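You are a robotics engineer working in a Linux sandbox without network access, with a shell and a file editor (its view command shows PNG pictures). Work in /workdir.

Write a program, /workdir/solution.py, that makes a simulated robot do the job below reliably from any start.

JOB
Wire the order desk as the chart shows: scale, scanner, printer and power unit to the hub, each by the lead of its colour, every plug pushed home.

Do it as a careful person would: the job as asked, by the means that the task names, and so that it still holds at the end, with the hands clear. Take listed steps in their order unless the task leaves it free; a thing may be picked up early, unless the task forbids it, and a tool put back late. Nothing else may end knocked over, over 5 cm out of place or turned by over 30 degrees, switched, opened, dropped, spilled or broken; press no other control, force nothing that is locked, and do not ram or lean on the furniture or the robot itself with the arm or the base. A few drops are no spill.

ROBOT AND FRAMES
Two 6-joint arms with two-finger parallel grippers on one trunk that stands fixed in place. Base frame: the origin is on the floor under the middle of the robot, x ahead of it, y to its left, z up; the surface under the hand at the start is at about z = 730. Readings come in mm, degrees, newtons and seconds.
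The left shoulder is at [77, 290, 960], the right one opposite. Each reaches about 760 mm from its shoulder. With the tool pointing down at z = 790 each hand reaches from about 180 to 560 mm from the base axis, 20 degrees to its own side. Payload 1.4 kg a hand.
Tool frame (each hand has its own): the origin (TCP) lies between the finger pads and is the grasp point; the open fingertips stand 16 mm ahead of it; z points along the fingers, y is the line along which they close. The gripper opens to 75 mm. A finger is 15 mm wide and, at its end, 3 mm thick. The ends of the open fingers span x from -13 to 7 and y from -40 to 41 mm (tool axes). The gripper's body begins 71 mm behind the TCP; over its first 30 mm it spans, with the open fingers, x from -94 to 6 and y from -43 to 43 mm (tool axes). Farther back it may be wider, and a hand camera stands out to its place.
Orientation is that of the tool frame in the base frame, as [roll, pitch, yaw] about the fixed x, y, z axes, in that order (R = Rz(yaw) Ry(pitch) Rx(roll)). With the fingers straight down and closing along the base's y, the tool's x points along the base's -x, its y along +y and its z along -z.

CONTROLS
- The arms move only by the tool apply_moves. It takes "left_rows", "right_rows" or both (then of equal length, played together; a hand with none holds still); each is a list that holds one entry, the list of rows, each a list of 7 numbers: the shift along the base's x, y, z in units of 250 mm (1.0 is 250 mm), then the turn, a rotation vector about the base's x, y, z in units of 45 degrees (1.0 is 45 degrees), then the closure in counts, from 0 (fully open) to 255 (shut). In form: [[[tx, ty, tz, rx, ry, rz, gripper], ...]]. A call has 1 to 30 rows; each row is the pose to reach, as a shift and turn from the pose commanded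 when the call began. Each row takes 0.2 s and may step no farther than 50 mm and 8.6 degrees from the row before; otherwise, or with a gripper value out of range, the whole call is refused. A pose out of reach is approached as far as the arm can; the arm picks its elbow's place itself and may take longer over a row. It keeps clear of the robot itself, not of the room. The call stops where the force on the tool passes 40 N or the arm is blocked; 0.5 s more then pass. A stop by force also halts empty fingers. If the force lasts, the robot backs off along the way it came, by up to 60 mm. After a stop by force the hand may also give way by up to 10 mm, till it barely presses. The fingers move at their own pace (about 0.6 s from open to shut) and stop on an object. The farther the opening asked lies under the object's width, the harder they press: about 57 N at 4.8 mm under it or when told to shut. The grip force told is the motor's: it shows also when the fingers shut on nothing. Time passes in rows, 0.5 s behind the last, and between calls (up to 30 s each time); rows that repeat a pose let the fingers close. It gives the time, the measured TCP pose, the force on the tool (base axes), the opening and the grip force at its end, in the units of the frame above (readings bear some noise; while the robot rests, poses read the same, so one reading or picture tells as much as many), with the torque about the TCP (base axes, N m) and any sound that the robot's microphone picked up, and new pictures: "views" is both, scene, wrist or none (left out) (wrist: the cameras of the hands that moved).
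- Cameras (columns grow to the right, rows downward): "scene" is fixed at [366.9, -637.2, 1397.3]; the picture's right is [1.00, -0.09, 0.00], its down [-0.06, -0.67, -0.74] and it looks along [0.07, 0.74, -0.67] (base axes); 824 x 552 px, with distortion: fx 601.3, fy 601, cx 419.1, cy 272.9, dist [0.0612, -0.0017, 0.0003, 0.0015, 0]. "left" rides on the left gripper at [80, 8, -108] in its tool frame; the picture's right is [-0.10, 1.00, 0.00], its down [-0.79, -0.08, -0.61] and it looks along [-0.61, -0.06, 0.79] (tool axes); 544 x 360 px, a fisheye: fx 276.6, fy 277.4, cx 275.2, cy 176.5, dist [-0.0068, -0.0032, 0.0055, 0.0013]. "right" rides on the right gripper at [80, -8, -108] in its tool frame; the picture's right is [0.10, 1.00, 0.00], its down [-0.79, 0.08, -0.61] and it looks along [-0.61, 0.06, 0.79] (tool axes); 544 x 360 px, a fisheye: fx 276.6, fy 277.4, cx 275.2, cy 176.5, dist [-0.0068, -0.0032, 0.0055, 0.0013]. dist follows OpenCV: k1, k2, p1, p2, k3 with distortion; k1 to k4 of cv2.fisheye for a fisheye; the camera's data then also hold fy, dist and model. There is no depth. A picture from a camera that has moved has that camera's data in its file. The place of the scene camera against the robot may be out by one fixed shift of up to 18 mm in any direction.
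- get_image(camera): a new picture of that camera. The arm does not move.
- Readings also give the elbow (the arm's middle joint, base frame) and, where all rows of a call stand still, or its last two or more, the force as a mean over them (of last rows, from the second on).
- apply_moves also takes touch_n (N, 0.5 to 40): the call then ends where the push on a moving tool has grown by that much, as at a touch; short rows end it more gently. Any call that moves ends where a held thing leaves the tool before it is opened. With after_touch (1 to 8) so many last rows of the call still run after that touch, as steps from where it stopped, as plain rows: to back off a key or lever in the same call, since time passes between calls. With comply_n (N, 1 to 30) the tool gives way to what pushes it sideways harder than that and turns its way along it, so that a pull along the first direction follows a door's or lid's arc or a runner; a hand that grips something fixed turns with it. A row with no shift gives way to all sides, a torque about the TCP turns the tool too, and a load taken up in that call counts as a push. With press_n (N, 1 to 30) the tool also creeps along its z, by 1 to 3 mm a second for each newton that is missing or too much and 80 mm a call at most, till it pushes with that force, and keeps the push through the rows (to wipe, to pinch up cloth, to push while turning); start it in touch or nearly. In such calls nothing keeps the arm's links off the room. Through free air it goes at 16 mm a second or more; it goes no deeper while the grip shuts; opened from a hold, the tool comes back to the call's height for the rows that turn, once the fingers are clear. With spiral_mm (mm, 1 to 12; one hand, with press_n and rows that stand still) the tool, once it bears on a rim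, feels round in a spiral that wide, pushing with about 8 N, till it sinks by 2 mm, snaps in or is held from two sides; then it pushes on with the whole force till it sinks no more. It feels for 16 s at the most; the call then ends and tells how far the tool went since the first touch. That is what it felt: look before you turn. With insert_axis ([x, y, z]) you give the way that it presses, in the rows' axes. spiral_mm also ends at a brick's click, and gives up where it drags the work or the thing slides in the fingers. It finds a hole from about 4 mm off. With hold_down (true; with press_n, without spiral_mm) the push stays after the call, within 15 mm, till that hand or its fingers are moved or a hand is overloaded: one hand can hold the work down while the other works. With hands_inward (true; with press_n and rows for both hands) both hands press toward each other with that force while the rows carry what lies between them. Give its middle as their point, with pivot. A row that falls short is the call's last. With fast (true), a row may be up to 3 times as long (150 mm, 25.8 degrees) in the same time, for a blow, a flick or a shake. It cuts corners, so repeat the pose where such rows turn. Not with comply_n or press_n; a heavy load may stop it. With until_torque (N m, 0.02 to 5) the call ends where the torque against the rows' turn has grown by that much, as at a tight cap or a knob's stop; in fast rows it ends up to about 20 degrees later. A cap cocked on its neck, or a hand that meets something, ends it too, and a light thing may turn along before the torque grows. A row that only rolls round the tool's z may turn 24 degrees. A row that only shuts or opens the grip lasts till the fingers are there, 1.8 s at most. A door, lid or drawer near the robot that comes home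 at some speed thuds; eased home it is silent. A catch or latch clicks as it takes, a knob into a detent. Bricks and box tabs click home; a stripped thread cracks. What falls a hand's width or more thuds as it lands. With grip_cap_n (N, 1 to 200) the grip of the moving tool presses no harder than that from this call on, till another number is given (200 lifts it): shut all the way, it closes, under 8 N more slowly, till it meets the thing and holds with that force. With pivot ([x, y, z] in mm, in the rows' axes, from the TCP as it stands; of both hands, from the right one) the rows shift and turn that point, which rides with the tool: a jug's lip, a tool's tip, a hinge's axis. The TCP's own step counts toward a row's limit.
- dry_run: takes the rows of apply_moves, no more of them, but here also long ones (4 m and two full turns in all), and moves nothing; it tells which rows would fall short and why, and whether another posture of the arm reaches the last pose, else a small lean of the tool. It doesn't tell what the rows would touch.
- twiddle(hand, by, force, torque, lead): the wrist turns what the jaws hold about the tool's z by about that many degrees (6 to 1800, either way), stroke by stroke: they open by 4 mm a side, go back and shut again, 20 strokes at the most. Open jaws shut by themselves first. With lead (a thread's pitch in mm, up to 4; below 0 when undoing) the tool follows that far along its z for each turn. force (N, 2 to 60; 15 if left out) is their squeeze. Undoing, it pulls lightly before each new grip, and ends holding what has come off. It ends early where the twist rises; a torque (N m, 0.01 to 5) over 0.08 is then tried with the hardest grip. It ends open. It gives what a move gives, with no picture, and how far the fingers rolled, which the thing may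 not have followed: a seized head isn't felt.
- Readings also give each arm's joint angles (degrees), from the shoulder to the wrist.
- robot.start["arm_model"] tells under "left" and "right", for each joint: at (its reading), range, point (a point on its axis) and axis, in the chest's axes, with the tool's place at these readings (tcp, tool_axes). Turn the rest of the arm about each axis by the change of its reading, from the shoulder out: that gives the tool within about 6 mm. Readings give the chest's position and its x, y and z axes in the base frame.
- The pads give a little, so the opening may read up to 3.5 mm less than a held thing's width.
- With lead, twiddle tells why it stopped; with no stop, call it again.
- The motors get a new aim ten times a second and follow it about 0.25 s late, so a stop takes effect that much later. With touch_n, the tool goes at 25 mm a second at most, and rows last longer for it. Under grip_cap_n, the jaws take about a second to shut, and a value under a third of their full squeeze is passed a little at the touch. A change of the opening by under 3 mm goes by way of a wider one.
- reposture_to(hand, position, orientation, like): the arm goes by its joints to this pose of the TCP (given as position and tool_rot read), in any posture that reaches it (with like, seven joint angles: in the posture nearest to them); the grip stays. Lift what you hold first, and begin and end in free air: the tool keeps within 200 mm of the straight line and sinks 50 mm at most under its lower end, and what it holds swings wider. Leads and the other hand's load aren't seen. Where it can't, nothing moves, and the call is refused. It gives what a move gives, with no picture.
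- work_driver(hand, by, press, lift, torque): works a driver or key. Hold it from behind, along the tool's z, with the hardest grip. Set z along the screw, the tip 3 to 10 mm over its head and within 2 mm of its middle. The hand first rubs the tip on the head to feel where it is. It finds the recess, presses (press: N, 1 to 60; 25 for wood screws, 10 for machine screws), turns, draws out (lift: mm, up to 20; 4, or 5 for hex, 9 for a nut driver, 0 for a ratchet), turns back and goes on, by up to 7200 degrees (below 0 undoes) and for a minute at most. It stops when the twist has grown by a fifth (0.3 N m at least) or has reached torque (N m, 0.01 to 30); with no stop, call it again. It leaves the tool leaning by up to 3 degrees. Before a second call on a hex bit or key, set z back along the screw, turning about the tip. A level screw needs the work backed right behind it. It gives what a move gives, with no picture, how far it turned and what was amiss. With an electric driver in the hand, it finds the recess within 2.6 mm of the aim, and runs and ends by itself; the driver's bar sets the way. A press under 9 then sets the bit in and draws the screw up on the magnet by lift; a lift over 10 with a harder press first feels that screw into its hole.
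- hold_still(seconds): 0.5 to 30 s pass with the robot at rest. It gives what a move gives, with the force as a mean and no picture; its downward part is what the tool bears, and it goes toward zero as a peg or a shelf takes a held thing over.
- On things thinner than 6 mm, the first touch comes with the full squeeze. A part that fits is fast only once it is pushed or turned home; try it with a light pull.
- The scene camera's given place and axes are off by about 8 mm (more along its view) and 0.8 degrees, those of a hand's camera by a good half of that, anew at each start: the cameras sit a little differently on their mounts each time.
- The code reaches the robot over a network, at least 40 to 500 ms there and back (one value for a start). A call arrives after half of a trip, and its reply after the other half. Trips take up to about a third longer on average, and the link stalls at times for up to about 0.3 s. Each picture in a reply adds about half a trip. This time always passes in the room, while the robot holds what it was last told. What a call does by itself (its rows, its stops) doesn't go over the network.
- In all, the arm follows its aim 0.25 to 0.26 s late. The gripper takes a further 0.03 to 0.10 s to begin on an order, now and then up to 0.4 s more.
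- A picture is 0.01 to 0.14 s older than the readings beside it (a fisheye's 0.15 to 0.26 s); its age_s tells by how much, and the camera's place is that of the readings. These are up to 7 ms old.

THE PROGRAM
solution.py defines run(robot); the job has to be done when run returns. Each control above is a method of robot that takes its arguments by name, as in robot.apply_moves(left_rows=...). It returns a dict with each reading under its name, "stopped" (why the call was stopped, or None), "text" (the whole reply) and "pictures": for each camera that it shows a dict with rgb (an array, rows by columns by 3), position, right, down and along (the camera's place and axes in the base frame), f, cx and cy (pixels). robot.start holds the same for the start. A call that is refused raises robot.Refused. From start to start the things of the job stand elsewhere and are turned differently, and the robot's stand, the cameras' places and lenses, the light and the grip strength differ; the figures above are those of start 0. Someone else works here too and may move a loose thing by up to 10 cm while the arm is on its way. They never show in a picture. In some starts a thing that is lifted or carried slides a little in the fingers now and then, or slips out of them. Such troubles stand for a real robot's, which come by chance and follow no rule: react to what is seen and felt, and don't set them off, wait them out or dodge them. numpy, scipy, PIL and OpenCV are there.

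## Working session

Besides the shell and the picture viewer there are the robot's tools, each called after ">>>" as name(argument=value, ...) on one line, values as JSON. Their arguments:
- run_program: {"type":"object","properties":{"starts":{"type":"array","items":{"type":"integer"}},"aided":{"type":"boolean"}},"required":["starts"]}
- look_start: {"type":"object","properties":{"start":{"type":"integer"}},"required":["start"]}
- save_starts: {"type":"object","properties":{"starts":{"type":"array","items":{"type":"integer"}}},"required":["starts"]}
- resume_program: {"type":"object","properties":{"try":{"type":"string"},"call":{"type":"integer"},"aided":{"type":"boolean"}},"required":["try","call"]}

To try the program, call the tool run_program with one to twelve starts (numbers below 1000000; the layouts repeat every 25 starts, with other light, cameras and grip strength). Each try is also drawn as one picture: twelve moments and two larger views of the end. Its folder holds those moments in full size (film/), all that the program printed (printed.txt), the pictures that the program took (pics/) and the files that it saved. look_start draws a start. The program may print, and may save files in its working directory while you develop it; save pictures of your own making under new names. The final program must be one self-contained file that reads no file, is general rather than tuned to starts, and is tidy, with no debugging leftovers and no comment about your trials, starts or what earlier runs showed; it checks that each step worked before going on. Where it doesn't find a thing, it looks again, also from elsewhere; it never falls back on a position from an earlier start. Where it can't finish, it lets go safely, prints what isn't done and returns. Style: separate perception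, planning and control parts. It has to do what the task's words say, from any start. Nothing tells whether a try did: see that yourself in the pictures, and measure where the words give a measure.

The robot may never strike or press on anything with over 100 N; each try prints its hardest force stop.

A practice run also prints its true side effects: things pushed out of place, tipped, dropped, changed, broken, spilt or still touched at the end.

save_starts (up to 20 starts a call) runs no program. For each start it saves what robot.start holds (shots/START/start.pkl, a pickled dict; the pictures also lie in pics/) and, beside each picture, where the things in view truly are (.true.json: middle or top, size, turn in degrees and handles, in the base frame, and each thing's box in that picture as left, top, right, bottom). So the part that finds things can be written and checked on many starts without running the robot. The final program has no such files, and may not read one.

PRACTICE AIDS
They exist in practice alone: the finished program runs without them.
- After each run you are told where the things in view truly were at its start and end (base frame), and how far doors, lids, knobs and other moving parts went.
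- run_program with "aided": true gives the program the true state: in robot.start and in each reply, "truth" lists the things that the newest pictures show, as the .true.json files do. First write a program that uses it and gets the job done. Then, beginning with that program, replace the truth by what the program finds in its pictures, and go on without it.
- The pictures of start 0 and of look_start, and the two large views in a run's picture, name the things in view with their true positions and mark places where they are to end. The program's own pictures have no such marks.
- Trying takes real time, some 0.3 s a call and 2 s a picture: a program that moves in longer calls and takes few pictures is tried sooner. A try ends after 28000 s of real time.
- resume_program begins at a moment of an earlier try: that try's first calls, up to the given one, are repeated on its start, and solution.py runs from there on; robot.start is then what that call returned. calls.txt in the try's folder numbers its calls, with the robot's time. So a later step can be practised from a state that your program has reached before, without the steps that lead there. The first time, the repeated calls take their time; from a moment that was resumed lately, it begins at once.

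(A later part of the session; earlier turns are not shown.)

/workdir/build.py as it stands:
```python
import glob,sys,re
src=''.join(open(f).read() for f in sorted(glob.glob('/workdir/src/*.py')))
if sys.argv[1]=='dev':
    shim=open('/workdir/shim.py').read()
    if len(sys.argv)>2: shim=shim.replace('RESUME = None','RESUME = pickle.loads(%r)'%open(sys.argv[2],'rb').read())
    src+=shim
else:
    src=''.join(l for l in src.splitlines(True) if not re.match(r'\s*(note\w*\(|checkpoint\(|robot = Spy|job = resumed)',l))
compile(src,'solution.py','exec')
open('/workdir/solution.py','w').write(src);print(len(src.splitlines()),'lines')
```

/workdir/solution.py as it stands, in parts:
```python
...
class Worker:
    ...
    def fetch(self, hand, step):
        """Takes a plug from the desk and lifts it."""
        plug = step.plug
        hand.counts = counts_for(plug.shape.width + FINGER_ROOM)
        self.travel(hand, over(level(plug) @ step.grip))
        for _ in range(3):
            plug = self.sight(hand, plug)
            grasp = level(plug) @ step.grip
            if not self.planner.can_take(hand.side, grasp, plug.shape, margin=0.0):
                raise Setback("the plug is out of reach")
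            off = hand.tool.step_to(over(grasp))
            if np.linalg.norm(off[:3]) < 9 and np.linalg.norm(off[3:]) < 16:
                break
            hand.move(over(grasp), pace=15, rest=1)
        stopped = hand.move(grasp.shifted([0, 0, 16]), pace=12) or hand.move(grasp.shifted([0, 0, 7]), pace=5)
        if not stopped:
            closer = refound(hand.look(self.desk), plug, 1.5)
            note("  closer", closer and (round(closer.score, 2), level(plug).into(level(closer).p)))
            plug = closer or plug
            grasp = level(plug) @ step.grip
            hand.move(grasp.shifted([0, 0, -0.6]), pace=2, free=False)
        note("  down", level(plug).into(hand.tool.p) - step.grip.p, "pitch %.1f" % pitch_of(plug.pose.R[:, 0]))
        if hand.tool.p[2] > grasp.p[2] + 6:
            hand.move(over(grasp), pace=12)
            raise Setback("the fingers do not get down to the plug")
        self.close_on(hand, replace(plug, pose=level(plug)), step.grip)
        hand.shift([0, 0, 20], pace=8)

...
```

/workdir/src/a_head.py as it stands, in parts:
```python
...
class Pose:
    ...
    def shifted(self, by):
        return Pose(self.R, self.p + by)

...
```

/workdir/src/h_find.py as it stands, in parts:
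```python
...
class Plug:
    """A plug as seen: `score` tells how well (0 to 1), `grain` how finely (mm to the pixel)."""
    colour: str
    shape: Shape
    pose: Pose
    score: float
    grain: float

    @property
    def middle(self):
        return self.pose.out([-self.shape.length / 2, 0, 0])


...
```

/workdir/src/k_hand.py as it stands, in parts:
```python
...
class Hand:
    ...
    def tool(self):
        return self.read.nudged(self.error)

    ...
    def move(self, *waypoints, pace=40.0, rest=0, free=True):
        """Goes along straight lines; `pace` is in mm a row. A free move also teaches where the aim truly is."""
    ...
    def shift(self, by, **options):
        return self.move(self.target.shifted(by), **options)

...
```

>>> run_program(starts=[0,14,4,7], aided=true)

```text
start 0: the program crashed; ended at 148 s after 85 calls; force stops 1, the hardest at 40 N; side effects: none; picture: runs/016_start0/film.png
truly, at the start (base frame, mm): red lead middle [350.0, 150.0, 733.0]; red plug middle [445.0, 164.0, 736.0], turned -104.0 degrees; red plug middle [426.0, 95.0, 735.0], turned -103.0 degrees; yellow lead middle [396.0, 335.0, 732.0]; yellow plug middle [500.0, 415.0, 734.0], turned -95.0 degrees; yellow plug middle [486.0, 239.0, 735.0], turned -95.0 degrees; blue lead middle [348.0, -180.0, 732.0]; blue plug middle [433.0, -283.0, 736.0], turned -99.0 degrees; blue plug middle [462.0, -109.0, 736.0], turned -99.0 degrees; white lead middle [397.0, 35.0, 733.0]; white plug middle [477.0, -14.0, 736.0], turned -99.0 degrees; white plug middle [489.0, 56.0, 736.0], turned -100.0 degrees; slip printer middle [635.0, -228.0, 794.0], turned -97.0 degrees
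truly, at the end (base frame, mm): red lead middle [414.0, 126.0, 745.0]; red plug middle [470.0, 186.0, 736.0], turned -76.0 degrees; red plug middle [520.0, 119.0, 769.0], turned -90.0 degrees; yellow lead middle [396.0, 335.0, 732.0]; yellow plug middle [500.0, 415.0, 734.0], turned -95.0 degrees; yellow plug middle [486.0, 239.0, 735.0], turned -95.0 degrees; blue lead middle [346.0, -156.0, 732.0]; blue plug middle [434.0, -282.0, 736.0], turned -108.0 degrees; blue plug middle [447.0, -54.0, 736.0], turned -88.0 degrees; white lead middle [397.0, 35.0, 733.0]; white plug middle [477.0, -14.0, 736.0], turned -99.0 degrees; white plug middle [489.0, 56.0, 736.0], turned -100.0 degrees; slip printer middle [635.0, -228.0, 794.0], turned -97.0 degrees; postal scale middle [673.0, 354.0, 768.0], turned -82.0 degrees; wiring chart middle [861.0, 50.0, 868.0], turned -90.0 degrees
Traceback (most recent call last):
  File "solution.py", line 2032, in run
    job.run()
    ~~~~~~~^^
  File "solution.py", line 2014, in run
    idle = 0 if self.advance() else idle + 1
                ~~~~~~~~~~~~^^
  File "solution.py", line 1999, in advance
    self.attempt(step)
    ~~~~~~~~~~~~^^^^^^
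  File "solution.py", line 1973, in attempt
    self.worker.carry_out(step)
    ~~~~~~~~~~~~~~~~~~~~~^^^^^^
  File "solution.py", line 1840, in carry_out
    self.plug_in(hand, step)
    ~~~~~~~~~~~~^^^^^^^^^^^^
  File "solution.py", line 1825, in plug_in
    note_seat(self, hand, port)
    ~~~~~~~~~^^^^^^^^^^^^^^^^^^
  File "solution.py", line 2099, in note_seat
    def note_seat(worker, hand, port): note('SEAT', _seat(worker.desk, hand.look(worker.desk), port))
                                                    ~~~~~^^^^^^^^^^^^^^^^^^^^^^^^^^^^^^^^^^^^^^^^^^^
  File "solution.py", line 2097, in _seat
    P = find_seated(view, desk, port)
  File "solution.py", line 1018, in find_seated
    return Plug(port.colour, port.shape, pose, share) if share > 0.45 else None
           ~~~~^^^^^^^^^^^^^^^^^^^^^^^^^^^^^^^^^^^^^^
TypeError: Plug.__init__() missing 1 required positional argument: 'grain'

start 14: the program crashed; ended at 96 s after 61 calls; force stops 0; side effects: none; picture: runs/016_start14/film.png
truly, at the start (base frame, mm): red lead middle [301.0, 50.0, 733.0]; red plug middle [392.0, 80.0, 736.0], turned -94.0 degrees; red plug middle [385.0, 8.0, 735.0], turned -94.0 degrees; yellow lead middle [283.0, 213.0, 732.0]; yellow plug middle [369.0, 312.0, 734.0], turned -83.0 degrees; yellow plug middle [390.0, 137.0, 735.0], turned -83.0 degrees; blue lead middle [305.0, -254.0, 732.0]; blue plug middle [374.0, -368.0, 736.0], turned -108.0 degrees; blue plug middle [428.0, -200.0, 736.0], turned -108.0 degrees; white lead middle [321.0, -110.0, 733.0]; white plug middle [415.0, -113.0, 736.0], turned -70.0 degrees; white plug middle [390.0, -46.0, 736.0], turned -70.0 degrees; slip printer middle [554.0, -330.0, 794.0], turned -99.0 degrees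; postal scale middle [557.0, 223.0, 768.0], turned -91.0 degrees
truly, at the end (base frame, mm): red lead middle [301.0, 50.0, 733.0]; red plug middle [392.0, 80.0, 736.0], turned -94.0 degrees; red plug middle [385.0, 8.0, 735.0], turned -94.0 degrees; yellow lead middle [283.0, 213.0, 732.0]; yellow plug middle [369.0, 312.0, 734.0], turned -83.0 degrees; yellow plug middle [390.0, 137.0, 735.0], turned -83.0 degrees; blue lead middle [305.0, -254.0, 732.0]; blue plug middle [374.0, -368.0, 736.0], turned -108.0 degrees; blue plug middle [428.0, -200.0, 736.0], turned -108.0 degrees; white lead middle [369.0, -131.0, 748.0]; white plug middle [435.0, -164.0, 736.0], turned -85.0 degrees; white plug middle [471.0, -119.0, 770.0], turned -90.0 degrees; slip printer middle [554.0, -330.0, 794.0], turned -99.0 degrees; postal scale middle [557.0, 223.0, 768.0], turned -91.0 degrees; wiring chart middle [806.0, -105.0, 868.0], turned -92.0 degrees
Traceback (most recent call last):
  File "solution.py", line 2032, in run
    job.run()
    ~~~~~~~^^
  File "solution.py", line 2014, in run
    idle = 0 if self.advance() else idle + 1
                ~~~~~~~~~~~~^^
  File "solution.py", line 1999, in advance
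    self.attempt(step)
    ~~~~~~~~~~~~^^^^^^
  File "solution.py", line 1973, in attempt
    self.worker.carry_out(step)
    ~~~~~~~~~~~~~~~~~~~~~^^^^^^
  File "solution.py", line 1840, in carry_out
    self.plug_in(hand, step)
    ~~~~~~~~~~~~^^^^^^^^^^^^
  File "solution.py", line 1825, in plug_in
    note_seat(self, hand, port)
    ~~~~~~~~~^^^^^^^^^^^^^^^^^^
  File "solution.py", line 2099, in note_seat
    def note_seat(worker, hand, port): note('SEAT', _seat(worker.desk, hand.look(worker.desk), port))
                                                    ~~~~~^^^^^^^^^^^^^^^^^^^^^^^^^^^^^^^^^^^^^^^^^^^
  File "solution.py", line 2097, in _seat
    P = find_seated(view, desk, port)
  File "solution.py", line 1018, in find_seated
    return Plug(port.colour, port.shape, pose, share) if share > 0.45 else None
           ~~~~^^^^^^^^^^^^^^^^^^^^^^^^^^^^^^^^^^^^^^
TypeError: Plug.__init__() missing 1 required positional argument: 'grain'

start 4: the program crashed; ended at 90 s after 55 calls; force stops 1, the hardest at 40 N; side effects: none; picture: runs/016_start4/film.png
truly, at the start (base frame, mm): red lead middle [337.0, 201.0, 733.0]; red plug middle [432.0, 208.0, 736.0], turned -108.0 degrees; red plug middle [408.0, 140.0, 735.0], turned -108.0 degrees; yellow lead middle [350.0, 362.0, 732.0]; yellow plug middle [442.0, 455.0, 734.0], turned -87.0 degrees; yellow plug middle [452.0, 279.0, 735.0], turned -87.0 degrees; blue lead middle [262.0, -57.0, 732.0]; blue plug middle [366.0, -140.0, 736.0], turned -87.0 degrees; blue plug middle [358.0, 36.0, 736.0], turned -87.0 degrees; white lead middle [401.0, -8.0, 733.0]; white plug middle [492.0, -30.0, 736.0], turned -82.0 degrees; white plug middle [482.0, 41.0, 736.0], turned -82.0 degrees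; postal scale middle [622.0, 407.0, 768.0], turned -61.0 degrees; slip printer middle [657.0, -185.0, 794.0], turned -106.0 degrees
truly, at the end (base frame, mm): red lead middle [337.0, 201.0, 733.0]; red plug middle [432.0, 208.0, 736.0], turned -108.0 degrees; red plug middle [408.0, 140.0, 735.0], turned -108.0 degrees; yellow lead middle [350.0, 362.0, 732.0]; yellow plug middle [442.0, 455.0, 734.0], turned -87.0 degrees; yellow plug middle [452.0, 279.0, 735.0], turned -87.0 degrees; blue lead middle [262.0, -57.0, 732.0]; blue plug middle [366.0, -140.0, 736.0], turned -87.0 degrees; blue plug middle [358.0, 36.0, 736.0], turned -87.0 degrees; white lead middle [422.0, 7.0, 747.0]; white plug middle [493.0, -33.0, 736.0], turned -88.0 degrees; white plug middle [521.0, 31.0, 770.0], turned -90.0 degrees; postal scale middle [634.0, 421.0, 768.0], turned -67.0 degrees; slip printer middle [657.0, -185.0, 794.0], turned -106.0 degrees; wiring chart middle [861.0, 100.0, 868.0], turned -90.0 degrees
Traceback (most recent call last):
  File "solution.py", line 2032, in run
    job.run()
    ~~~~~~~^^
  File "solution.py", line 2014, in run
    idle = 0 if self.advance() else idle + 1
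                ~~~~~~~~~~~~^^
  File "solution.py", line 1999, in advance
    self.attempt(step)
    ~~~~~~~~~~~~^^^^^^
  File "solution.py", line 1973, in attempt
    self.worker.carry_out(step)
    ~~~~~~~~~~~~~~~~~~~~~^^^^^^
  File "solution.py", line 1840, in carry_out
    self.plug_in(hand, step)
    ~~~~~~~~~~~~^^^^^^^^^^^^
  File "solution.py", line 1825, in plug_in
    note_seat(self, hand, port)
    ~~~~~~~~~^^^^^^^^^^^^^^^^^^
  File "solution.py", line 2099, in note_seat
    def note_seat(worker, hand, port): note('SEAT', _seat(worker.desk, hand.look(worker.desk), port))
                                                    ~~~~~^^^^^^^^^^^^^^^^^^^^^^^^^^^^^^^^^^^^^^^^^^^
  File "solution.py", line 2097, in _seat
    P = find_seated(view, desk, port)
  File "solution.py", line 1018, in find_seated
    return Plug(port.colour, port.shape, pose, share) if share > 0.45 else None
           ~~~~^^^^^^^^^^^^^^^^^^^^^^^^^^^^^^^^^^^^^^
TypeError: Plug.__init__() missing 1 required positional argument: 'grain'

start 7: the program crashed; ended at 45 s after 34 calls; force stops 0; side effects: none; picture: runs/016_start7/film.png
truly, at the start (base frame, mm): red lead middle [325.0, 70.0, 733.0]; red plug middle [406.0, 119.0, 736.0], turned -81.0 degrees; red plug middle [416.0, 48.0, 735.0], turned -81.0 degrees; yellow lead middle [214.0, 81.0, 732.0]; yellow plug middle [288.0, 189.0, 734.0], turned -77.0 degrees; yellow plug middle [330.0, 18.0, 735.0], turned -77.0 degrees; blue lead middle [305.0, -373.0, 732.0]; blue plug middle [424.0, -433.0, 736.0], turned -75.0 degrees; blue plug middle [380.0, -263.0, 736.0], turned -75.0 degrees; white lead middle [332.0, -44.0, 733.0]; white plug middle [414.0, -89.0, 736.0], turned -96.0 degrees; white plug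 middle [422.0, -18.0, 736.0], turned -96.0 degrees; slip printer middle [568.0, -311.0, 794.0], turned -92.0 degrees; postal scale middle [563.0, 253.0, 768.0], turned -78.0 degrees
truly, at the end (base frame, mm): red lead middle [325.0, 70.0, 733.0]; red plug middle [406.0, 119.0, 736.0], turned -81.0 degrees; red plug middle [416.0, 48.0, 735.0], turned -81.0 degrees; yellow lead middle [214.0, 81.0, 732.0]; yellow plug middle [288.0, 189.0, 734.0], turned -77.0 degrees; yellow plug middle [330.0, 18.0, 735.0], turned -77.0 degrees; blue lead middle [305.0, -373.0, 732.0]; blue plug middle [424.0, -433.0, 736.0], turned -75.0 degrees; blue plug middle [380.0, -263.0, 736.0], turned -75.0 degrees; white lead middle [372.0, -140.0, 745.0]; white plug middle [471.0, -191.0, 770.0], turned -90.0 degrees; white plug middle [421.0, -31.0, 736.0], turned -45.0 degrees; slip printer middle [568.0, -311.0, 794.0], turned -92.0 degrees; postal scale middle [563.0, 253.0, 768.0], turned -78.0 degrees; wiring chart middle [805.0, -98.0, 868.0], turned -90.0 degrees
Traceback (most recent call last):
  File "solution.py", line 2032, in run
    job.run()
    ~~~~~~~^^
  File "solution.py", line 2014, in run
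    idle = 0 if self.advance() else idle + 1
                ~~~~~~~~~~~~^^
  File "solution.py", line 1999, in advance
    self.attempt(step)
    ~~~~~~~~~~~~^^^^^^
  File "solution.py", line 1973, in attempt
    self.worker.carry_out(step)
    ~~~~~~~~~~~~~~~~~~~~~^^^^^^
  File "solution.py", line 1840, in carry_out
    self.plug_in(hand, step)
    ~~~~~~~~~~~~^^^^^^^^^^^^
  File "solution.py", line 1825, in plug_in
    note_seat(self, hand, port)
    ~~~~~~~~~^^^^^^^^^^^^^^^^^^
  File "solution.py", line 2099, in note_seat
    def note_seat(worker, hand, port): note('SEAT', _seat(worker.desk, hand.look(worker.desk), port))
                                                    ~~~~~^^^^^^^^^^^^^^^^^^^^^^^^^^^^^^^^^^^^^^^^^^^
  File "solution.py", line 2097, in _seat
    P = find_seated(view, desk, port)
  File "solution.py", line 1018, in find_seated
    return Plug(port.colour, port.shape, pose, share) if share > 0.45 else None
           ~~~~^^^^^^^^^^^^^^^^^^^^^^^^^^^^^^^^^^^^^^
TypeError: Plug.__init__() missing 1 required positional argument: 'grain'
```

```bash
cd /workdir && sed -i 's/^    score: float$/    score: float = 1.0/; s/^    grain: float$/    grain: float = 0.0/' src/h_find.py src/g_plugs.py && grep -n "grain: float" src/*.py && python build.py dev && cut -c1-230 runs/016_start0/log.txt | grep -v "look #" | sed -n 1,140p
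```

```text
src/h_find.py:10:    grain: float = 0.0
2118 lines
    #1 t=2 l 4 [288.8, 149.1, 880.1] F [1.0, -0.2, 0.8] gap 75.1 
    #3 t=5 r 4 [291.0, -148.4, 882.3] F [0.4, 0.1, 0.3] gap 75.1 
    #5 t=8 l 5 [314.5, 120.2, 871.2] F [0.0, -0.2, 0.6] gap 75.1 
    #7 t=12 r 5 [310.0, -118.3, 870.0] F [1.3, 1.0, 0.6] gap 75.1 
CHECKPOINT 8
    #9 t=14 r 3 [309.1, -186.3, 869.4] F [0.7, 0.3, 0.0] gap 75.1 
    #10 t=16 l 5 [384.7, 162.1, 870.6] F [-1.4, 0.9, -0.8] gap 75.1 
    #12 t=20 l 7 [383.2, 348.5, 867.7] F [-0.8, -0.6, -0.5] gap 75.1 
    #14 t=24 r 7 [387.0, -15.5, 868.6] F [1.4, 0.7, 0.9] gap 75.1 
    #16 t=28 r 7 [388.3, -206.3, 872.4] F [0.7, 0.7, 0.7] gap 75.1 
PLUGS r/sca(443,165|-12|0.92) r/hub(428,94|-12|0.93) w/hub(491,57|-9|0.90) w/pow(480,-13|-8|0.85) y/sca(499,417|-3|0.92) y/hub(486,241|-2|0.91) b/hub(464,-108|-8|0.93) b/pri(438,-283|-9|0.90) missing []
 map ['bank', 'scale', 'printer'] [[537.1, 51.5, 0.8], [587.7, 262.5, 14.8], [555.7, -171.3, -6.1]]
STEP shove
    #18 t=31 l 9 [531.1, 347.3, 788.6] F [-0.2, 1.0, 2.0] gap 0.0 
    #20 t=34 l 5 [544.1, 354.4, 790.9] F [-0.9, -0.6, 0.0] gap 0.0 
    #21 t=36 l 10 [549.3, 364.5, 790.0] F [-0.9, -0.3, 0.5] gap 0.0 ['stopped in row 9 (left hand): the force on the tool passed its limit at 40 N (the readings are from after the stop); the commanded pose is now the measured one'
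    #22 t=38 l 5 [529.7, 343.4, 797.7] F [0.8, 0.6, -0.4] gap 0.0 
CHECKPOINT 22
    #23 t=41 l 10 [390.4, 156.1, 869.9] F [-0.8, 0.5, 0.2] gap 74.7 
    #25 t=44 l 7 [388.3, 345.8, 867.5] F [-1.2, 0.4, -1.1] gap 74.7 
PLUGS r/sca(443,164|-12|0.93) r/hub(428,96|-12|0.94) w/hub(491,57|-9|0.90) w/pow(480,-13|-8|0.85) y/sca(500,416|-3|0.92) y/hub(486,239|-3|0.92) b/hub(464,-108|-8|0.93) b/pri(438,-283|-9|0.90) missing []
 map ['bank', 'printer', 'scale'] [[536.9, 51.1, 0.6], [555.2, -171.8, -6.3], [589.5, 268.8, 12.2]]
STEP shove
    #27 t=49 l 9 [535.1, 357.7, 787.8] F [0.4, -0.5, 0.8] gap 0.0 
    #29 t=51 l 5 [549.9, 363.9, 791.8] F [-1.4, -1.0, -0.1] gap 0.0 
    #30 t=54 l 10 [563.7, 383.7, 797.3] F [-18.9, -8.3, 5.1] gap 0.0 
    #31 t=55 l 4 [562.2, 373.6, 793.4] F [-0.5, 0.4, 0.5] gap 0.0 
    #32 t=58 l 6 [529.8, 349.5, 792.4] F [1.8, 0.3, -2.3] gap 0.0 
CHECKPOINT 32
    #33 t=60 l 10 [385.5, 154.2, 871.5] F [-1.2, 0.9, -1.1] gap 75.1 
    #35 t=64 l 7 [387.3, 346.6, 868.1] F [-0.6, -0.4, -0.2] gap 75.1 
PLUGS r/sca(444,164|-12|0.93) r/hub(427,94|-12|0.93) w/hub(491,57|-9|0.90) w/pow(480,-13|-8|0.85) y/sca(500,416|-3|0.92) y/hub(487,239|-3|0.91) b/hub(464,-108|-8|0.93) b/pri(438,-283|-9|0.90) missing []
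 map ['bank', 'printer', 'scale'] [[536.5, 50.9, 0.5], [554.6, -172.0, -6.3], [591.7, 280.6, 7.9]]
 options m:b/hub:l35=5.3 m:w/pow:l35=5.5 m:w/hub:l35=5.8 p:w/pow:r42=7.3 p:r/hub:l46=7.3 p:y/sca:l42=7.4 p:b/pri:r42=8.3 p:r/sca:l50=8.4 p:y/hub:l42=9.3 p:w/hub:r42=9.4
STEP #36 t=64 real=106 move b/hub left tilt 35 cost 5.3 [ 465. -108.  736.] yaw -8 SPOT [460. -53. 736.]
    #37 t=70 r 8 [306.7, -455.3, 868.2] F [-1.1, -0.2, 0.1] gap 75.1 
    #38 t=73 l 14 [457.6, -104.0, 779.9] F [1.5, -2.2, -0.4] gap 25.9 
  sight [('network', 0.93, array([-1.69, -1.96,  0.01]))]
    #40 t=76 l 3 [451.1, -117.5, 790.4] F [2.1, -1.7, 0.6] gap 25.9 
  sight [('network', 0.93, array([-0.55,  0.13,  0.2 ]))]
    #42 t=78 l 2 [453.5, -117.2, 772.4] F [-1.4, 1.1, 0.3] gap 25.9 
    #43 t=79 l 2 [452.5, -119.4, 764.1] F [-0.9, -0.6, 0.5] gap 25.9 
  closer (0.98, array([-0.26,  0.43,  0.  ]))
    #45 t=82 l 5 [453.7, -116.8, 755.5] F [-0.8, 0.6, 0.0] gap 25.9 
  down [0.13 0.16 2.66] pitch -0.9
    #46 t=83 l 1 [453.5, -116.5, 754.4] F [-0.1, 0.4, 0.3] gap 13.7 
  taken gap 13.7 share 0.96 vs plan [ 1.1 -0.3 -1.4] [ 0.1  0.8 -0.4] vs guess [ 0.4 -0.3  0.3] [ 0.1  0.8 -0.4]
    #48 t=85 l 3 [451.5, -116.1, 771.0] F [-0.8, -0.2, 0.3] gap 13.7 
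    #49 t=87 l 8 [436.4, -59.4, 775.0] F [-1.7, 2.2, -0.2] gap 13.7 
    #51 t=90 l 3 [437.6, -59.4, 759.6] F [-0.8, 0.6, 0.4] gap 13.7 
    #52 t=91 l 3 [439.5, -61.3, 753.3] F [-1.2, 2.5, 1.6] gap 13.7 
    #53 t=92 l 1 [439.6, -61.6, 753.4] F [-1.2, 0.9, 0.3] gap 26.6 
    #54 t=94 l 5 [430.7, -60.2, 792.8] F [0.1, 0.0, -0.4] gap 26.6 
CHECKPOINT 54
    #55 t=97 l 9 [383.2, 151.9, 876.9] F [1.7, -0.2, -0.2] gap 74.7 
    #57 t=100 l 6 [313.4, 326.9, 872.9] F [2.3, -0.6, -0.3] gap 74.7 
    #58 t=104 r 14 [383.0, -19.1, 868.0] F [-1.2, -1.3, -0.2] gap 75.1 
    #60 t=108 r 7 [387.3, -205.8, 872.2] F [1.1, -0.1, -0.9] gap 75.1 
PLUGS r/sca(443,164|-13|0.92) r/hub(427,95|-12|0.94) w/hub(490,56|-9|0.89) w/pow(479,-14|-8|0.87) y/sca(500,416|-3|0.92) y/hub(487,239|-3|0.92) b/hub(447,-54|1|0.92) b/pri(436,-281|-17|0.93) missing []
 map ['bank', 'printer', 'scale'] [[536.2, 50.3, 0.4], [553.5, -172.6, -6.4], [591.7, 279.9, 7.8]]
 options p:r/hub:l46=2.7 p:w/pow:r42=2.8 p:y/sca:l42=2.9 p:b/pri:r42=3.4 p:r/sca:l50=3.8 p:y/hub:l42=4.5 m:w/hub:l35=5.4 m:w/pow:l35=6.0 m:b/pri:r35=6.2 m:y/hub:l35=6.2
STEP #61 t=108 real=185 plug r/hub left tilt 46 cost 2.7 [427.  95. 735.] yaw -13 
    #62 t=112 l 9 [412.8, 95.0, 783.0] F [-0.4, 0.5, 0.5] gap 27.8 
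  sight [('USB-A', 0.75, array([ 3.65, -1.27,  0.09]))]
    #64 t=115 l 2 [420.7, 88.9, 763.2] F [-1.2, 0.1, -0.6] gap 27.8 
    #65 t=116 l 2 [418.3, 90.8, 754.6] F [0.1, 0.3, 1.1] gap 27.8 
  closer (1.0, array([-4.58,  0.18,  0.  ]))
    #67 t=118 l 5 [416.4, 92.3, 748.6] F [-0.5, 1.6, 1.9] gap 27.8 
  down [1.23 0.07 0.87] pitch -1.2
    #68 t=120 l 1 [416.2, 91.7, 749.0] F [0.5, 0.0, 1.5] gap 15.5 
  taken gap 15.5 share 0.86 vs plan [-1.9 -0.2 -0.8] [ 0.   0.9 -0.1] vs guess [-0.3 -0.2  0.3] [ 0.   0.5 -0.1]
    #70 t=122 l 3 [415.7, 92.9, 766.7] F [-0.2, 0.0, -0.7] gap 15.5 
    #71 t=124 l 7 [457.0, 116.3, 802.0] F [-0.9, -0.1, 0.1] gap 15.5 
  load gap 15.5 tight 0.92 [-0.  -0.3  0.3] [ 0.  -1.3 -0.6] moved 0.3 loose 0.82 [-6.8  0.  -2.6] [ 0.1  7.3 -0.1]
    #73 t=126 l 5 [493.9, 114.2, 783.0] F [-0.5, -0.2, 1.3] gap 15.5 
  load gap 15.5 tight 0.82 [ 0.  -0.3  0.1] [ 0.7  1.6 -0.4] moved 0.8 loose 0.76 [-6.2  0.2 -2.9] [0.2 2.3 0.1]
  before [-9.22 -0.41 -1.52] room 7.1
    #75 t=130 l 8 [502.9, 114.8, 783.2] F [-1.9, 0.1, 0.2] gap 15.5 
  touch [0. 0.] [0.24 0.03 0.09] promise 1.00
    #76 t=131 l 4 [504.7, 115.8, 783.9] F [-2.6, -0.6, -1.5] gap 15.5 
   try [0.82 1.02 1.03]
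    #77 t=134 l 10 [502.8, 115.6, 783.0] F [-2.3, 0.3, -0.2] gap 15.5 
  touch [ 0. -1.] [0.19 0.72 0.01] promise 0.84
    #78 t=136 l 4 [505.5, 116.0, 783.9] F [-4.3, 0.7, -0.4] gap 15.5 
   try [1.64 1.1  1.08]
    #79 t=138 l 6 [507.3, 114.9, 782.9] F [-1.3, -0.4, 1.5] gap 15.5 ['stopped in row 6 (left hand): the arm was blocked; the commanded pose is now the measured one']
   home [4.76 0.14 0.17] False
    #80 t=141 l 9 [511.1, 114.9, 783.2] F [-0.8, -0.3, 1.2] gap 15.5 ['heard: snap', 'stopped in row 9 (left hand): the arm was blocked; the commanded pose is now the measured one']
   rock [ 8.61 -0.06  0.65] True
    #81 t=143 l 4 [514.9, 116.5, 785.8] F [-16.8, 1.6, 0.6] gap 15.5 
   again [8.7  1.75 2.97]
    #82 t=145 l 4 [511.4, 114.4, 783.1] F [-2.9, 0.1, 2.6] gap 15.5 
   relaxed [ 8.83 -0.65  0.28]
ENTERED left USB-A [0.19 0.72 0.01]
    #83 t=146 l 1 [511.3, 114.3, 782.9] F [0.9, -0.1, 0.3] gap 27.8 
    #84 t=148 l 5 [493.5, 117.0, 818.5] F [1.0, 0.8, -0.4] gap 27.8 
```

```bash
cd /workdir && python - <<'E'
p='src/l_job.py';s=open(p).read()
s=s.replace('''            hand.move(grasp.shifted([0, 0, -0.6]), pace=2, free=False)
''','''            hand.move(grasp.shifted([0, 0, -0.6]), pace=2, free=False)
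            if 1.4 < hand.tool.p[2] - grasp.p[2] < 6:
                hand.shift(np.clip(grasp.p - hand.tool.p, -2.5, 2.5), pace=1.5, free=False)
''')
open(p,'w').write(s)
E
python build.py dev; cat > dg.sh <<'E'
#!/bin/bash
# digest of a run number
for d in /workdir/runs/$1_start*; do echo "== $d"; grep -E "^(STEP|SETBACK|CONTRARY|END)|leant|pop'\]" $d/log.txt | sed -E 's/ real=[0-9]+//; s/cost //; s/\[ *([-0-9]+)\. +([-0-9]+)\. +[0-9]+\.\]/(\1,\2)/g; s/^STEP //' | cut -c1-110; done
E
chmod +x dg.sh
```

```text
2120 lines
```

>>> run_program(starts=[0,14,4,7,3,10], aided=true)

```text
start 0: the program ran to its end; ended at 454 s after 282 calls; force stops 0; side effects: none; picture: runs/017_start0/film.png
truly, at the start (base frame, mm): red lead middle [350.0, 150.0, 733.0]; red plug middle [445.0, 164.0, 736.0], turned -104.0 degrees; red plug middle [426.0, 95.0, 735.0], turned -103.0 degrees; yellow lead middle [396.0, 335.0, 732.0]; yellow plug middle [500.0, 415.0, 734.0], turned -95.0 degrees; yellow plug middle [486.0, 239.0, 735.0], turned -95.0 degrees; blue lead middle [348.0, -180.0, 732.0]; blue plug middle [433.0, -283.0, 736.0], turned -99.0 degrees; blue plug middle [462.0, -109.0, 736.0], turned -99.0 degrees; white lead middle [397.0, 35.0, 733.0]; white plug middle [477.0, -14.0, 736.0], turned -99.0 degrees; white plug middle [489.0, 56.0, 736.0], turned -100.0 degrees; slip printer middle [635.0, -228.0, 794.0], turned -97.0 degrees
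truly, at the end (base frame, mm): red lead middle [435.0, 155.0, 757.0]; red plug middle [523.0, 191.0, 770.0], turned -90.0 degrees; red plug middle [520.0, 119.0, 770.0], turned -90.0 degrees; yellow lead middle [457.0, 175.0, 749.0]; yellow plug middle [575.0, 271.0, 770.0], turned -81.0 degrees; yellow plug middle [520.0, 73.0, 770.0], turned -90.0 degrees; blue lead middle [434.0, -72.0, 752.0]; blue plug middle [539.0, -172.0, 770.0], turned -97.0 degrees; blue plug middle [523.0, 27.0, 770.0], turned -90.0 degrees; white lead middle [436.0, -53.0, 755.0]; white plug middle [521.0, -91.0, 770.0], turned -90.0 degrees; white plug middle [521.0, -19.0, 770.0], turned -90.0 degrees; slip printer middle [635.0, -228.0, 794.0], turned -97.0 degrees; postal scale middle [669.0, 352.0, 768.0], turned -81.0 degrees
All eight plugs are home.

start 14: the program ran to its end; ended at 471 s after 313 calls; force stops 0; side effects: none; picture: runs/017_start14/film.png
truly, at the start (base frame, mm): red lead middle [301.0, 50.0, 733.0]; red plug middle [392.0, 80.0, 736.0], turned -94.0 degrees; red plug middle [385.0, 8.0, 735.0], turned -94.0 degrees; yellow lead middle [283.0, 213.0, 732.0]; yellow plug middle [369.0, 312.0, 734.0], turned -83.0 degrees; yellow plug middle [390.0, 137.0, 735.0], turned -83.0 degrees; blue lead middle [305.0, -254.0, 732.0]; blue plug middle [374.0, -368.0, 736.0], turned -108.0 degrees; blue plug middle [428.0, -200.0, 736.0], turned -108.0 degrees; white lead middle [321.0, -110.0, 733.0]; white plug middle [415.0, -113.0, 736.0], turned -70.0 degrees; white plug middle [390.0, -46.0, 736.0], turned -70.0 degrees; slip printer middle [554.0, -330.0, 794.0], turned -99.0 degrees; postal scale middle [557.0, 223.0, 768.0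], turned -91.0 degrees
truly, at the end (base frame, mm): red lead middle [385.0, 55.0, 757.0]; red plug middle [473.0, 91.0, 770.0], turned -90.0 degrees; red plug middle [470.0, 19.0, 770.0], turned -90.0 degrees; yellow lead middle [367.0, 65.0, 749.0]; yellow plug middle [450.0, 161.0, 770.0], turned -91.0 degrees; yellow plug middle [470.0, -27.0, 770.0], turned -90.0 degrees; blue lead middle [371.0, -171.0, 753.0]; blue plug middle [461.0, -269.0, 770.0], turned -99.0 degrees; blue plug middle [472.0, -73.0, 770.0], turned -90.0 degrees; white lead middle [386.0, -150.0, 756.0]; white plug middle [471.0, -191.0, 770.0], turned -90.0 degrees; white plug middle [471.0, -119.0, 770.0], turned -90.0 degrees; slip printer middle [555.0, -329.0, 794.0], turned -100.0 degrees; postal scale middle [557.0, 223.0, 768.0], turned -91.0 degrees
Setback with the white lead's plug in the hub: the plug is out of reach.
Setback with the red lead's plug in the hub: the plug sits badly in the fingers.
All eight plugs are home.

start 4: the program ran to its end; ended at 429 s after 269 calls; force stops 0; side effects: none; picture: runs/017_start4/film.png
truly, at the start (base frame, mm): red lead middle [337.0, 201.0, 733.0]; red plug middle [432.0, 208.0, 736.0], turned -108.0 degrees; red plug middle [408.0, 140.0, 735.0], turned -108.0 degrees; yellow lead middle [350.0, 362.0, 732.0]; yellow plug middle [442.0, 455.0, 734.0], turned -87.0 degrees; yellow plug middle [452.0, 279.0, 735.0], turned -87.0 degrees; blue lead middle [262.0, -57.0, 732.0]; blue plug middle [366.0, -140.0, 736.0], turned -87.0 degrees; blue plug middle [358.0, 36.0, 736.0], turned -87.0 degrees; white lead middle [401.0, -8.0, 733.0]; white plug middle [492.0, -30.0, 736.0], turned -82.0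 degrees; white plug middle [482.0, 41.0, 736.0], turned -82.0 degrees; postal scale middle [622.0, 407.0, 768.0], turned -61.0 degrees; slip printer middle [657.0, -185.0, 794.0], turned -106.0 degrees
truly, at the end (base frame, mm): red lead middle [435.0, 205.0, 758.0]; red plug middle [523.0, 241.0, 770.0], turned -90.0 degrees; red plug middle [521.0, 169.0, 770.0], turned -90.0 degrees; yellow lead middle [479.0, 225.0, 778.0]; yellow plug middle [559.0, 332.0, 770.0], turned -71.0 degrees; yellow plug middle [520.0, 123.0, 770.0], turned -90.0 degrees; blue lead middle [449.0, -17.0, 757.0]; blue plug middle [571.0, -115.0, 770.0], turned -106.0 degrees; blue plug middle [522.0, 76.0, 770.0], turned -89.0 degrees; white lead middle [436.0, -9.0, 754.0]; white plug middle [521.0, -41.0, 770.0], turned -90.0 degrees; white plug middle [521.0, 31.0, 770.0], turned -89.0 degrees; postal scale middle [638.0, 428.0, 768.0], turned -71.0 degrees; slip printer middle [657.0, -185.0, 794.0], turned -106.0 degrees
Setback with the white lead's plug in the hub: the plug is out of reach.
All eight plugs are home.

start 7: the program ran to its end; ended at 984 s after 827 calls; force stops 0; side effects: none; picture: runs/017_start7/film.png
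truly, at the start (base frame, mm): red lead middle [325.0, 70.0, 733.0]; red plug middle [406.0, 119.0, 736.0], turned -81.0 degrees; red plug middle [416.0, 48.0, 735.0], turned -81.0 degrees; yellow lead middle [214.0, 81.0, 732.0]; yellow plug middle [288.0, 189.0, 734.0], turned -77.0 degrees; yellow plug middle [330.0, 18.0, 735.0], turned -77.0 degrees; blue lead middle [305.0, -373.0, 732.0]; blue plug middle [424.0, -433.0, 736.0], turned -75.0 degrees; blue plug middle [380.0, -263.0, 736.0], turned -75.0 degrees; white lead middle [332.0, -44.0, 733.0]; white plug middle [414.0, -89.0, 736.0], turned -96.0 degrees; white plug middle [422.0, -18.0, 736.0], turned -96.0 degrees; slip printer middle [568.0, -311.0, 794.0], turned -92.0 degrees; postal scale middle [563.0, 253.0, 768.0], turned -78.0 degrees
truly, at the end (base frame, mm): red lead middle [385.0, 55.0, 757.0]; red plug middle [473.0, 91.0, 770.0], turned -89.0 degrees; red plug middle [471.0, 19.0, 770.0], turned -90.0 degrees; yellow lead middle [214.0, 81.0, 732.0]; yellow plug middle [288.0, 189.0, 734.0], turned -77.0 degrees; yellow plug middle [330.0, 18.0, 735.0], turned -77.0 degrees; blue lead middle [305.0, -373.0, 732.0]; blue plug middle [424.0, -433.0, 736.0], turned -75.0 degrees; blue plug middle [380.0, -263.0, 736.0], turned -75.0 degrees; white lead middle [385.0, -155.0, 758.0]; white plug middle [471.0, -191.0, 770.0], turned -90.0 degrees; white plug middle [471.0, -119.0, 770.0], turned -91.0 degrees; postal scale middle [563.0, 253.0, 768.0], turned -78.0 degrees; slip printer middle [568.0, -311.0, 794.0], turned -92.0 degrees
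k with the blue lead's plug in the printer: the fingers do not get down to the plug.
Setback with the blue lead's plug in the printer: the fingers do not get down to the plug.
Setback with the yellow lead's plug in the hub: the fingers do not get down to the plug.
Setback with the yellow lead's plug in the hub: the fingers do not get down to the plug.
Setback with the yellow lead's plug in the scale: the fingers do not get down to the plug.
Setback with the yellow lead's plug in the hub: the fingers do not get down to the plug.
Setback with the blue lead's plug in the hub: the fingers do not get down to the plug.
Setback with the yellow lead's plug in the hub: the fingers do not get down to the plug.
Setback with the blue lead's plug in the hub: the fingers do not get down to the plug.
Setback with the blue lead's plug in the printer: the fingers do not get down to the plug.
Setback with the blue lead's plug in the printer: the fingers do not get down to the plug.
Setback with the yellow lead's plug in the scale: the fingers do not get down to the plug.
Setback with the yellow lead's plug in the hub: the fingers do not get down to the plug.
Setback with the blue lead's plug in the hub: the fingers do not get down to the plug.
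Setback with the yellow lead's plug in the hub: the fingers do not get down to the plug.
Setback with the blue lead's plug in the printer: the fingers do not get down to the plug.
Setback with the blue lead's plug in the hub: the fingers do not get down to the plug.
Setback with the blue lead's plug in the printer: the fingers do not get down to the plug.
Setback with the yellow lead's plug in the hub: the fingers do not get down to the plug.
Setback with the yellow lead's plug in the hub: the fingers do not get down to the plug.
Setback with the yellow lead's plug in the scale: the fingers do not get down to the plug.
Setback with the blue lead's plug in the hub: the fingers do not get down to the plug.
Setback with the blue lead's plug in the hub: the fingers do not get down to the plug.
Setback with the blue lead's plug in the printer: the fingers do not get down to the plug.
Setback with the yellow lead's plug in the hub: the fingers do not get down to the plug.
Setback with the blue lead's plug in the printer: the fingers do not get down to the plug.
Not done: the yellow lead's plug in the scale.
Not done: the yellow lead's plug in the hub.
Not done: the blue lead's plug in the hub.
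Not done: the blue lead's plug in the printer.

start 3: the program ran to its end; ended at 2667 s after 1698 calls; force stops 0; side effects: none; picture: runs/017_start3/film.png
truly, at the start (base frame, mm): red lead middle [408.0, 231.0, 734.0]; red plug middle [461.0, 312.0, 736.0], turned -54.0 degrees; red plug middle [501.0, 244.0, 735.0], turned -59.0 degrees; yellow lead middle [407.0, 350.0, 732.0]; yellow plug middle [457.0, 470.0, 734.0], turned -65.0 degrees; yellow plug middle [534.0, 312.0, 735.0], turned -64.0 degrees; blue lead middle [344.0, -190.0, 732.0]; blue plug middle [450.0, -272.0, 736.0], turned -87.0 degrees; blue plug middle [439.0, -96.0, 736.0], turned -87.0 degrees; white lead middle [390.0, -19.0, 733.0]; white plug middle [473.0, -63.0, 736.0], turned -95.0 degrees; white plug middle [480.0, 9.0, 736.0], turned -95.0 degrees; postal scale middle [675.0, 377.0, 768.0], turned -87.0 degrees
truly, at the end (base frame, mm): red lead middle [435.0, 205.0, 758.0]; red plug middle [523.0, 241.0, 770.0], turned -90.0 degrees; red plug middle [521.0, 169.0, 770.0], turned -90.0 degrees; yellow lead middle [472.0, 282.0, 743.0]; yellow plug middle [577.0, 324.0, 770.0], turned -93.0 degrees; yellow plug middle [534.0, 300.0, 735.0], turned -28.0 degrees; blue lead middle [450.0, -18.0, 748.0]; blue plug middle [567.0, -117.0, 770.0], turned -105.0 degrees; blue plug middle [523.0, 77.0, 770.0], turned -90.0 degrees; white lead middle [435.0, -6.0, 759.0]; white plug middle [521.0, -41.0, 770.0], turned -90.0 degrees; white plug middle [521.0, 31.0, 770.0], turned -90.0 degrees; slip printer middle [654.0, -187.0, 794.0], turned -105.0 degrees; postal scale middle [685.0, 384.0, 768.0], turned -92.0 degrees
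Setback with the white lead's plug in the hub: the plug does not go in.
Setback with the blue lead's plug in the printer: the fingers do not get down to the plug.
Setback with the blue lead's plug in the printer: the fingers do not get down to the plug.
Setback with the blue lead's plug in the printer: the fingers do not get down to the plug.
Setback with the blue lead's plug in the printer: the fingers do not get down to the plug.
Setback with the red lead's plug in the hub: the plug sits badly in the fingers.
Setback with the red lead's plug in the hub: the plug does not come out.
Setback with the red lead's plug in the hub: the plug does not come out.
Not done: the white lead's plug in the hub.
Not done: the yellow lead's plug in the hub.

start 10: the program ran to its end; ended at 494 s after 319 calls; force stops 0; side effects: none; picture: runs/017_start10/film.png
truly, at the start (base frame, mm): red lead middle [383.0, -57.0, 733.0]; red plug middle [459.0, 2.0, 736.0], turned -74.0 degrees; red plug middle [475.0, -68.0, 735.0], turned -74.0 degrees; yellow lead middle [367.0, 139.0, 732.0]; yellow plug middle [414.0, 261.0, 734.0], turned -63.0 degrees; yellow plug middle [494.0, 104.0, 735.0], turned -63.0 degrees; blue lead middle [384.0, -329.0, 732.0]; blue plug middle [476.0, -426.0, 736.0], turned -95.0 degrees; blue plug middle [492.0, -250.0, 736.0], turned -95.0 degrees; white lead middle [359.0, -125.0, 734.0]; white plug middle [445.0, -178.0, 736.0], turned -105.0 degrees; white plug middle [445.0, -90.0, 737.0], turned -89.0 degrees; slip printer middle [613.0, -369.0, 794.0], turned -92.0 degrees; postal scale middle [638.0, 196.0, 768.0], turned -81.0 degrees
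truly, at the end (base frame, mm): red lead middle [435.0, 5.0, 760.0]; red plug middle [523.0, 41.0, 770.0], turned -90.0 degrees; red plug middle [520.0, -31.0, 770.0], turned -90.0 degrees; yellow lead middle [439.0, 19.0, 749.0]; yellow plug middle [543.0, 117.0, 770.0], turned -81.0 degrees; yellow plug middle [520.0, -77.0, 770.0], turned -90.0 degrees; blue lead middle [421.0, -221.0, 753.0]; blue plug middle [512.0, -322.0, 770.0], turned -92.0 degrees; blue plug middle [522.0, -123.0, 770.0], turned -90.0 degrees; white lead middle [436.0, -203.0, 753.0]; white plug middle [521.0, -241.0, 770.0], turned -90.0 degrees; white plug middle [521.0, -169.0, 770.0], turned -90.0 degrees; slip printer middle [613.0, -369.0, 794.0], turned -92.0 degrees; postal scale middle [638.0, 196.0, 768.0], turned -81.0 degrees
Setback with the white lead's plug in the power: the fingers do not get down to the plug.
Setback with the blue lead's plug in the printer: the fingers do not get down to the plug.
Setback with the white lead's plug in the power: the plug sits badly in the fingers.
All eight plugs are home.
```

```bash
cd /workdir && ./dg.sh 017 | grep -vE "^SETBACK the fingers do not get down" | awk '/^==/{n=0} {n++; if(n<34) print}'
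```

```text
== /workdir/runs/017_start0
shove
#27 t=47 move b/hub left tilt 35 5.3 (465,-108) yaw -8 SPOT (461,-53)
#52 t=89 plug r/hub left tilt 46 2.9 (428,95) yaw -12 
#80 t=133 plug r/sca left tilt 50 2.3 (470,185) yaw 15 
#109 t=180 plug w/pow right tilt 42 2.7 (479,-14) yaw -10 
#138 t=226 plug w/hub right tilt 42 2.3 (489,49) yaw 32 
#168 t=275 plug b/hub left tilt 42 2.2 (447,-51) yaw 3 
#199 t=326 plug b/pri right tilt 42 1.3 (440,-268) yaw -58 
#223 t=364 plug y/hub left tilt 42 0.7 (488,240) yaw -4 
#251 t=406 plug y/sca left tilt 42 0.3 (482,360) yaw 48 
END t=450 {'snap': 8, 'pop': 0} []
== /workdir/runs/017_start10
#13 t=21 plug r/sca left tilt 50 8.2 (458,-23) yaw 12 
#43 t=67 plug r/hub left tilt 46 4.8 (479,-61) yaw -20 
#77 t=123 plug w/hub right tilt 42 5.1 (444,-88) yaw -5 
#107 t=170 plug y/hub right tilt 42 2.8 (494,104) yaw 26 
#137 t=220 plug y/sca left tilt 42 2.3 (414,219) yaw 65 
#160 t=255 plug b/hub right tilt 42 1.1 (488,-251) yaw -6 
#197 t=316 plug w/pow right tilt 42 0.3 (493,-202) yaw 15 
#208 t=332 plug b/pri right tilt 42 0.6 (467,-400) yaw -45 
#219 t=348 plug w/pow right tilt 42 2.8 (493,-202) yaw 15 
SETBACK the plug sits badly in the fingers
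#239 t=375 plug b/pri right tilt 42 2.7 (462,-386) yaw -43 
#266 t=417 move w/pow right tilt 35 3.7 (471,-248) yaw -16 SPOT (476,-242)
#286 t=444 plug w/pow right tilt 42 4.6 (468,-247) yaw -16 
END t=491 {'snap': 8, 'pop': 0} []
== /workdir/runs/017_start14
#13 t=21 move w/pow left tilt 35 6.6 (416,-115) yaw 19 SPOT (428,-153)
#36 t=58 plug w/hub right tilt 42 2.5 (392,-47) yaw 22 
SETBACK the plug is out of reach
#47 t=79 plug r/hub left tilt 46 2.5 (387,6) yaw -5 
SETBACK the plug sits badly in the fingers
#68 t=108 plug r/sca left tilt 50 2.5 (395,78) yaw 1 
#108 t=173 plug b/hub right tilt 42 2.9 (426,-202) yaw -17 
#139 t=219 plug b/pri right tilt 42 2.7 (374,-356) yaw -55 
#165 t=258 plug y/hub right tilt 42 2.5 (394,136) yaw 6 
#194 t=303 plug y/sca left tilt 42 2.3 (370,264) yaw 63 
CONTRARY #220 r/hub True
#230 t=356 plug r/hub right tilt 46 2.6 (438,8) yaw -21 
#254 t=389 plug w/hub right tilt 42 3.4 (392,-48) yaw 23 
#281 t=426 plug w/pow right tilt 42 -0.5 (426,-166) yaw -0 
END t=468 {'snap': 8, 'pop': 0} []
== /workdir/runs/017_start3
CONTRARY #6 r/sca True
shove
CONTRARY #33 r/sca True
#48 t=85 plug w/pow right tilt 42 3.3 (475,-64) yaw -4 
CONTRARY #73 r/sca True
#87 t=148 plug w/hub right tilt 42 2.8 (487,12) yaw -1 
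SETBACK the plug does not go in
CONTRARY #138 r/sca True
#152 t=262 plug b/pri right tilt 42 3.5 (450,-274) yaw 0 
#163 t=277 plug r/hub left tilt 50 3.6 (504,243) yaw 31 
#195 t=328 plug r/sca left tilt 50 2.5 (462,311) yaw 40 
#224 t=370 plug b/hub left tilt 42 2.7 (440,-96) yaw 4 
#255 t=421 plug w/hub left tilt 42 3.3 (483,35) yaw 20 
CONTRARY #283 w/hub False
#297 t=487 plug b/pri right tilt 42 4.4 (443,-190) yaw -48 
CONTRARY #310 w/hub False
#318 t=515 move y/sca left tilt 35 5.3 (462,470) yaw 25 SPOT (519,366)
#338 t=543 move b/pri left tilt 35 5.6 (446,-191) yaw -47 SPOT (505,-102)
CONTRARY #358 w/hub False
#372 t=601 plug b/pri right tilt 42 5.7 (490,-97) yaw -12 
CONTRARY #383 w/hub False
#397 t=640 move b/pri right tilt 35 5.8 (500,-95) yaw -6 SPOT (525,-107)
CONTRARY #410 w/hub False
CONTRARY #429 w/hub True
#429 t=690 plug y/sca left tilt 42 6.5 (509,368) yaw -6 
#461 t=738 unplug r/hub left tilt 46 8.5 (523,167) yaw -0 SPOT (480,187)
#495 t=797 plug r/hub left tilt 46 3.9 (477,182) yaw -9 
CONTRARY #534 w/hub True
#534 t=858 unplug y/sca left tilt 42 8.6 (580,323) yaw -3 SPOT (519,366)
    #544 t=875 l 4 [526.2, 324.8, 750.3] F [3.6, 0.1, 6.2] gap 13.0 ['heard: pop']
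#561 t=905 plug y/sca left tilt 42 6.2 (507,366) yaw -0 
#595 t=959 plug b/pri left tilt 46 10.1 (510,-91) yaw -2 
== /workdir/runs/017_start4
shove
shove
#37 t=65 plug w/hub right tilt 42 1.3 (483,40) yaw 7 
SETBACK the plug is out of reach
#47 t=85 plug y/sca left tilt 42 1.4 (450,455) yaw 3 
#74 t=127 plug w/pow right tilt 42 1.4 (494,-31) yaw 8 
#104 t=173 plug b/hub left tilt 42 1.5 (359,36) yaw 3 
#133 t=219 plug b/pri right tilt 42 1.5 (372,-136) yaw -43 
#158 t=257 plug y/hub left tilt 42 1.6 (457,274) yaw 26 
#189 t=307 plug w/hub left tilt 42 1.9 (486,42) yaw 13 
#213 t=342 plug r/sca left tilt 50 3.2 (434,208) yaw -18 
#237 t=378 plug r/hub left tilt 46 1.7 (421,136) yaw -53 
END t=426 {'snap': 8, 'pop': 0} []
== /workdir/runs/017_start7
#13 t=18 plug w/pow right tilt 42 10.6 (417,-89) yaw -6 
#43 t=59 plug w/hub right tilt 42 10.3 (423,-31) yaw 45 
#75 t=103 plug r/sca left tilt 50 10.2 (407,119) yaw 10 
#106 t=144 plug r/hub left tilt 46 0.7 (455,23) yaw -3 
#138 t=184 plug y/hub right tilt 42 1.6 (333,18) yaw 12 
#161 t=213 plug b/hub right tilt 42 2.1 (380,-263) yaw 14 
#178 t=231 plug y/hub left tilt 42 2.6 (333,17) yaw 12 
#196 t=252 plug b/pri right tilt 42 2.9 (425,-435) yaw 12 
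#210 t=267 plug b/hub right tilt 42 4.6 (381,-262) yaw 14 
#226 t=285 move b/hub right tilt 20 4.9 (380,-262) yaw 15 SPOT (409,-73)
#242 t=303 move b/pri right tilt 35 4.9 (425,-434) yaw 12 SPOT (422,-322)
#256 t=317 plug y/hub right tilt 42 5.0 (333,19) yaw 13 
#276 t=342 move y/hub left tilt 35 5.2 (333,19) yaw 13 SPOT (409,-27)
#295 t=364 plug b/pri right tilt 42 5.5 (426,-434) yaw 13 
#309 t=378 move y/sca left tilt 5 6.1 (292,189) yaw 12 SPOT (391,171)
#325 t=396 plug y/hub left tilt 42 6.1 (333,19) yaw 13 
#343 t=416 move y/hub right tilt 35 6.2 (333,17) yaw 12 SPOT (409,-27)
#363 t=441 plug b/hub right tilt 42 7.2 (381,-262) yaw 15 
#379 t=459 move b/hub right tilt 20 7.4 (381,-262) yaw 15 SPOT (409,-73)
#395 t=477 move b/pri right tilt 35 7.4 (425,-435) yaw 13 SPOT (422,-322)
#409 t=492 plug b/pri right tilt 42 7.9 (426,-434) yaw 12 
#423 t=506 plug y/hub right tilt 42 8.6 (333,19) yaw 13 
#443 t=532 move y/hub left tilt 35 18.0 (333,19) yaw 14 SPOT (409,-27)
#462 t=555 move y/sca left tilt 5 8.7 (292,189) yaw 11 SPOT (391,171)
#479 t=574 plug y/hub left tilt 42 9.6 (333,20) yaw 13 
#497 t=595 plug b/hub right tilt 42 9.7 (381,-262) yaw 15 
#513 t=613 move y/hub right tilt 35 9.7 (333,20) yaw 13 SPOT (409,-27)
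#533 t=639 move b/hub right tilt 20 9.9 (380,-262) yaw 15 SPOT (409,-73)
#549 t=657 move b/pri right tilt 35 10.0 (425,-434) yaw 12 SPOT (422,-322)
#563 t=671 plug b/pri right tilt 42 10.4 (425,-434) yaw 12 
#577 t=686 move y/sca left tilt 5 11.6 (292,189) yaw 12 SPOT (391,171)
#593 t=703 plug y/hub right tilt 42 12.1 (333,20) yaw 13 
```

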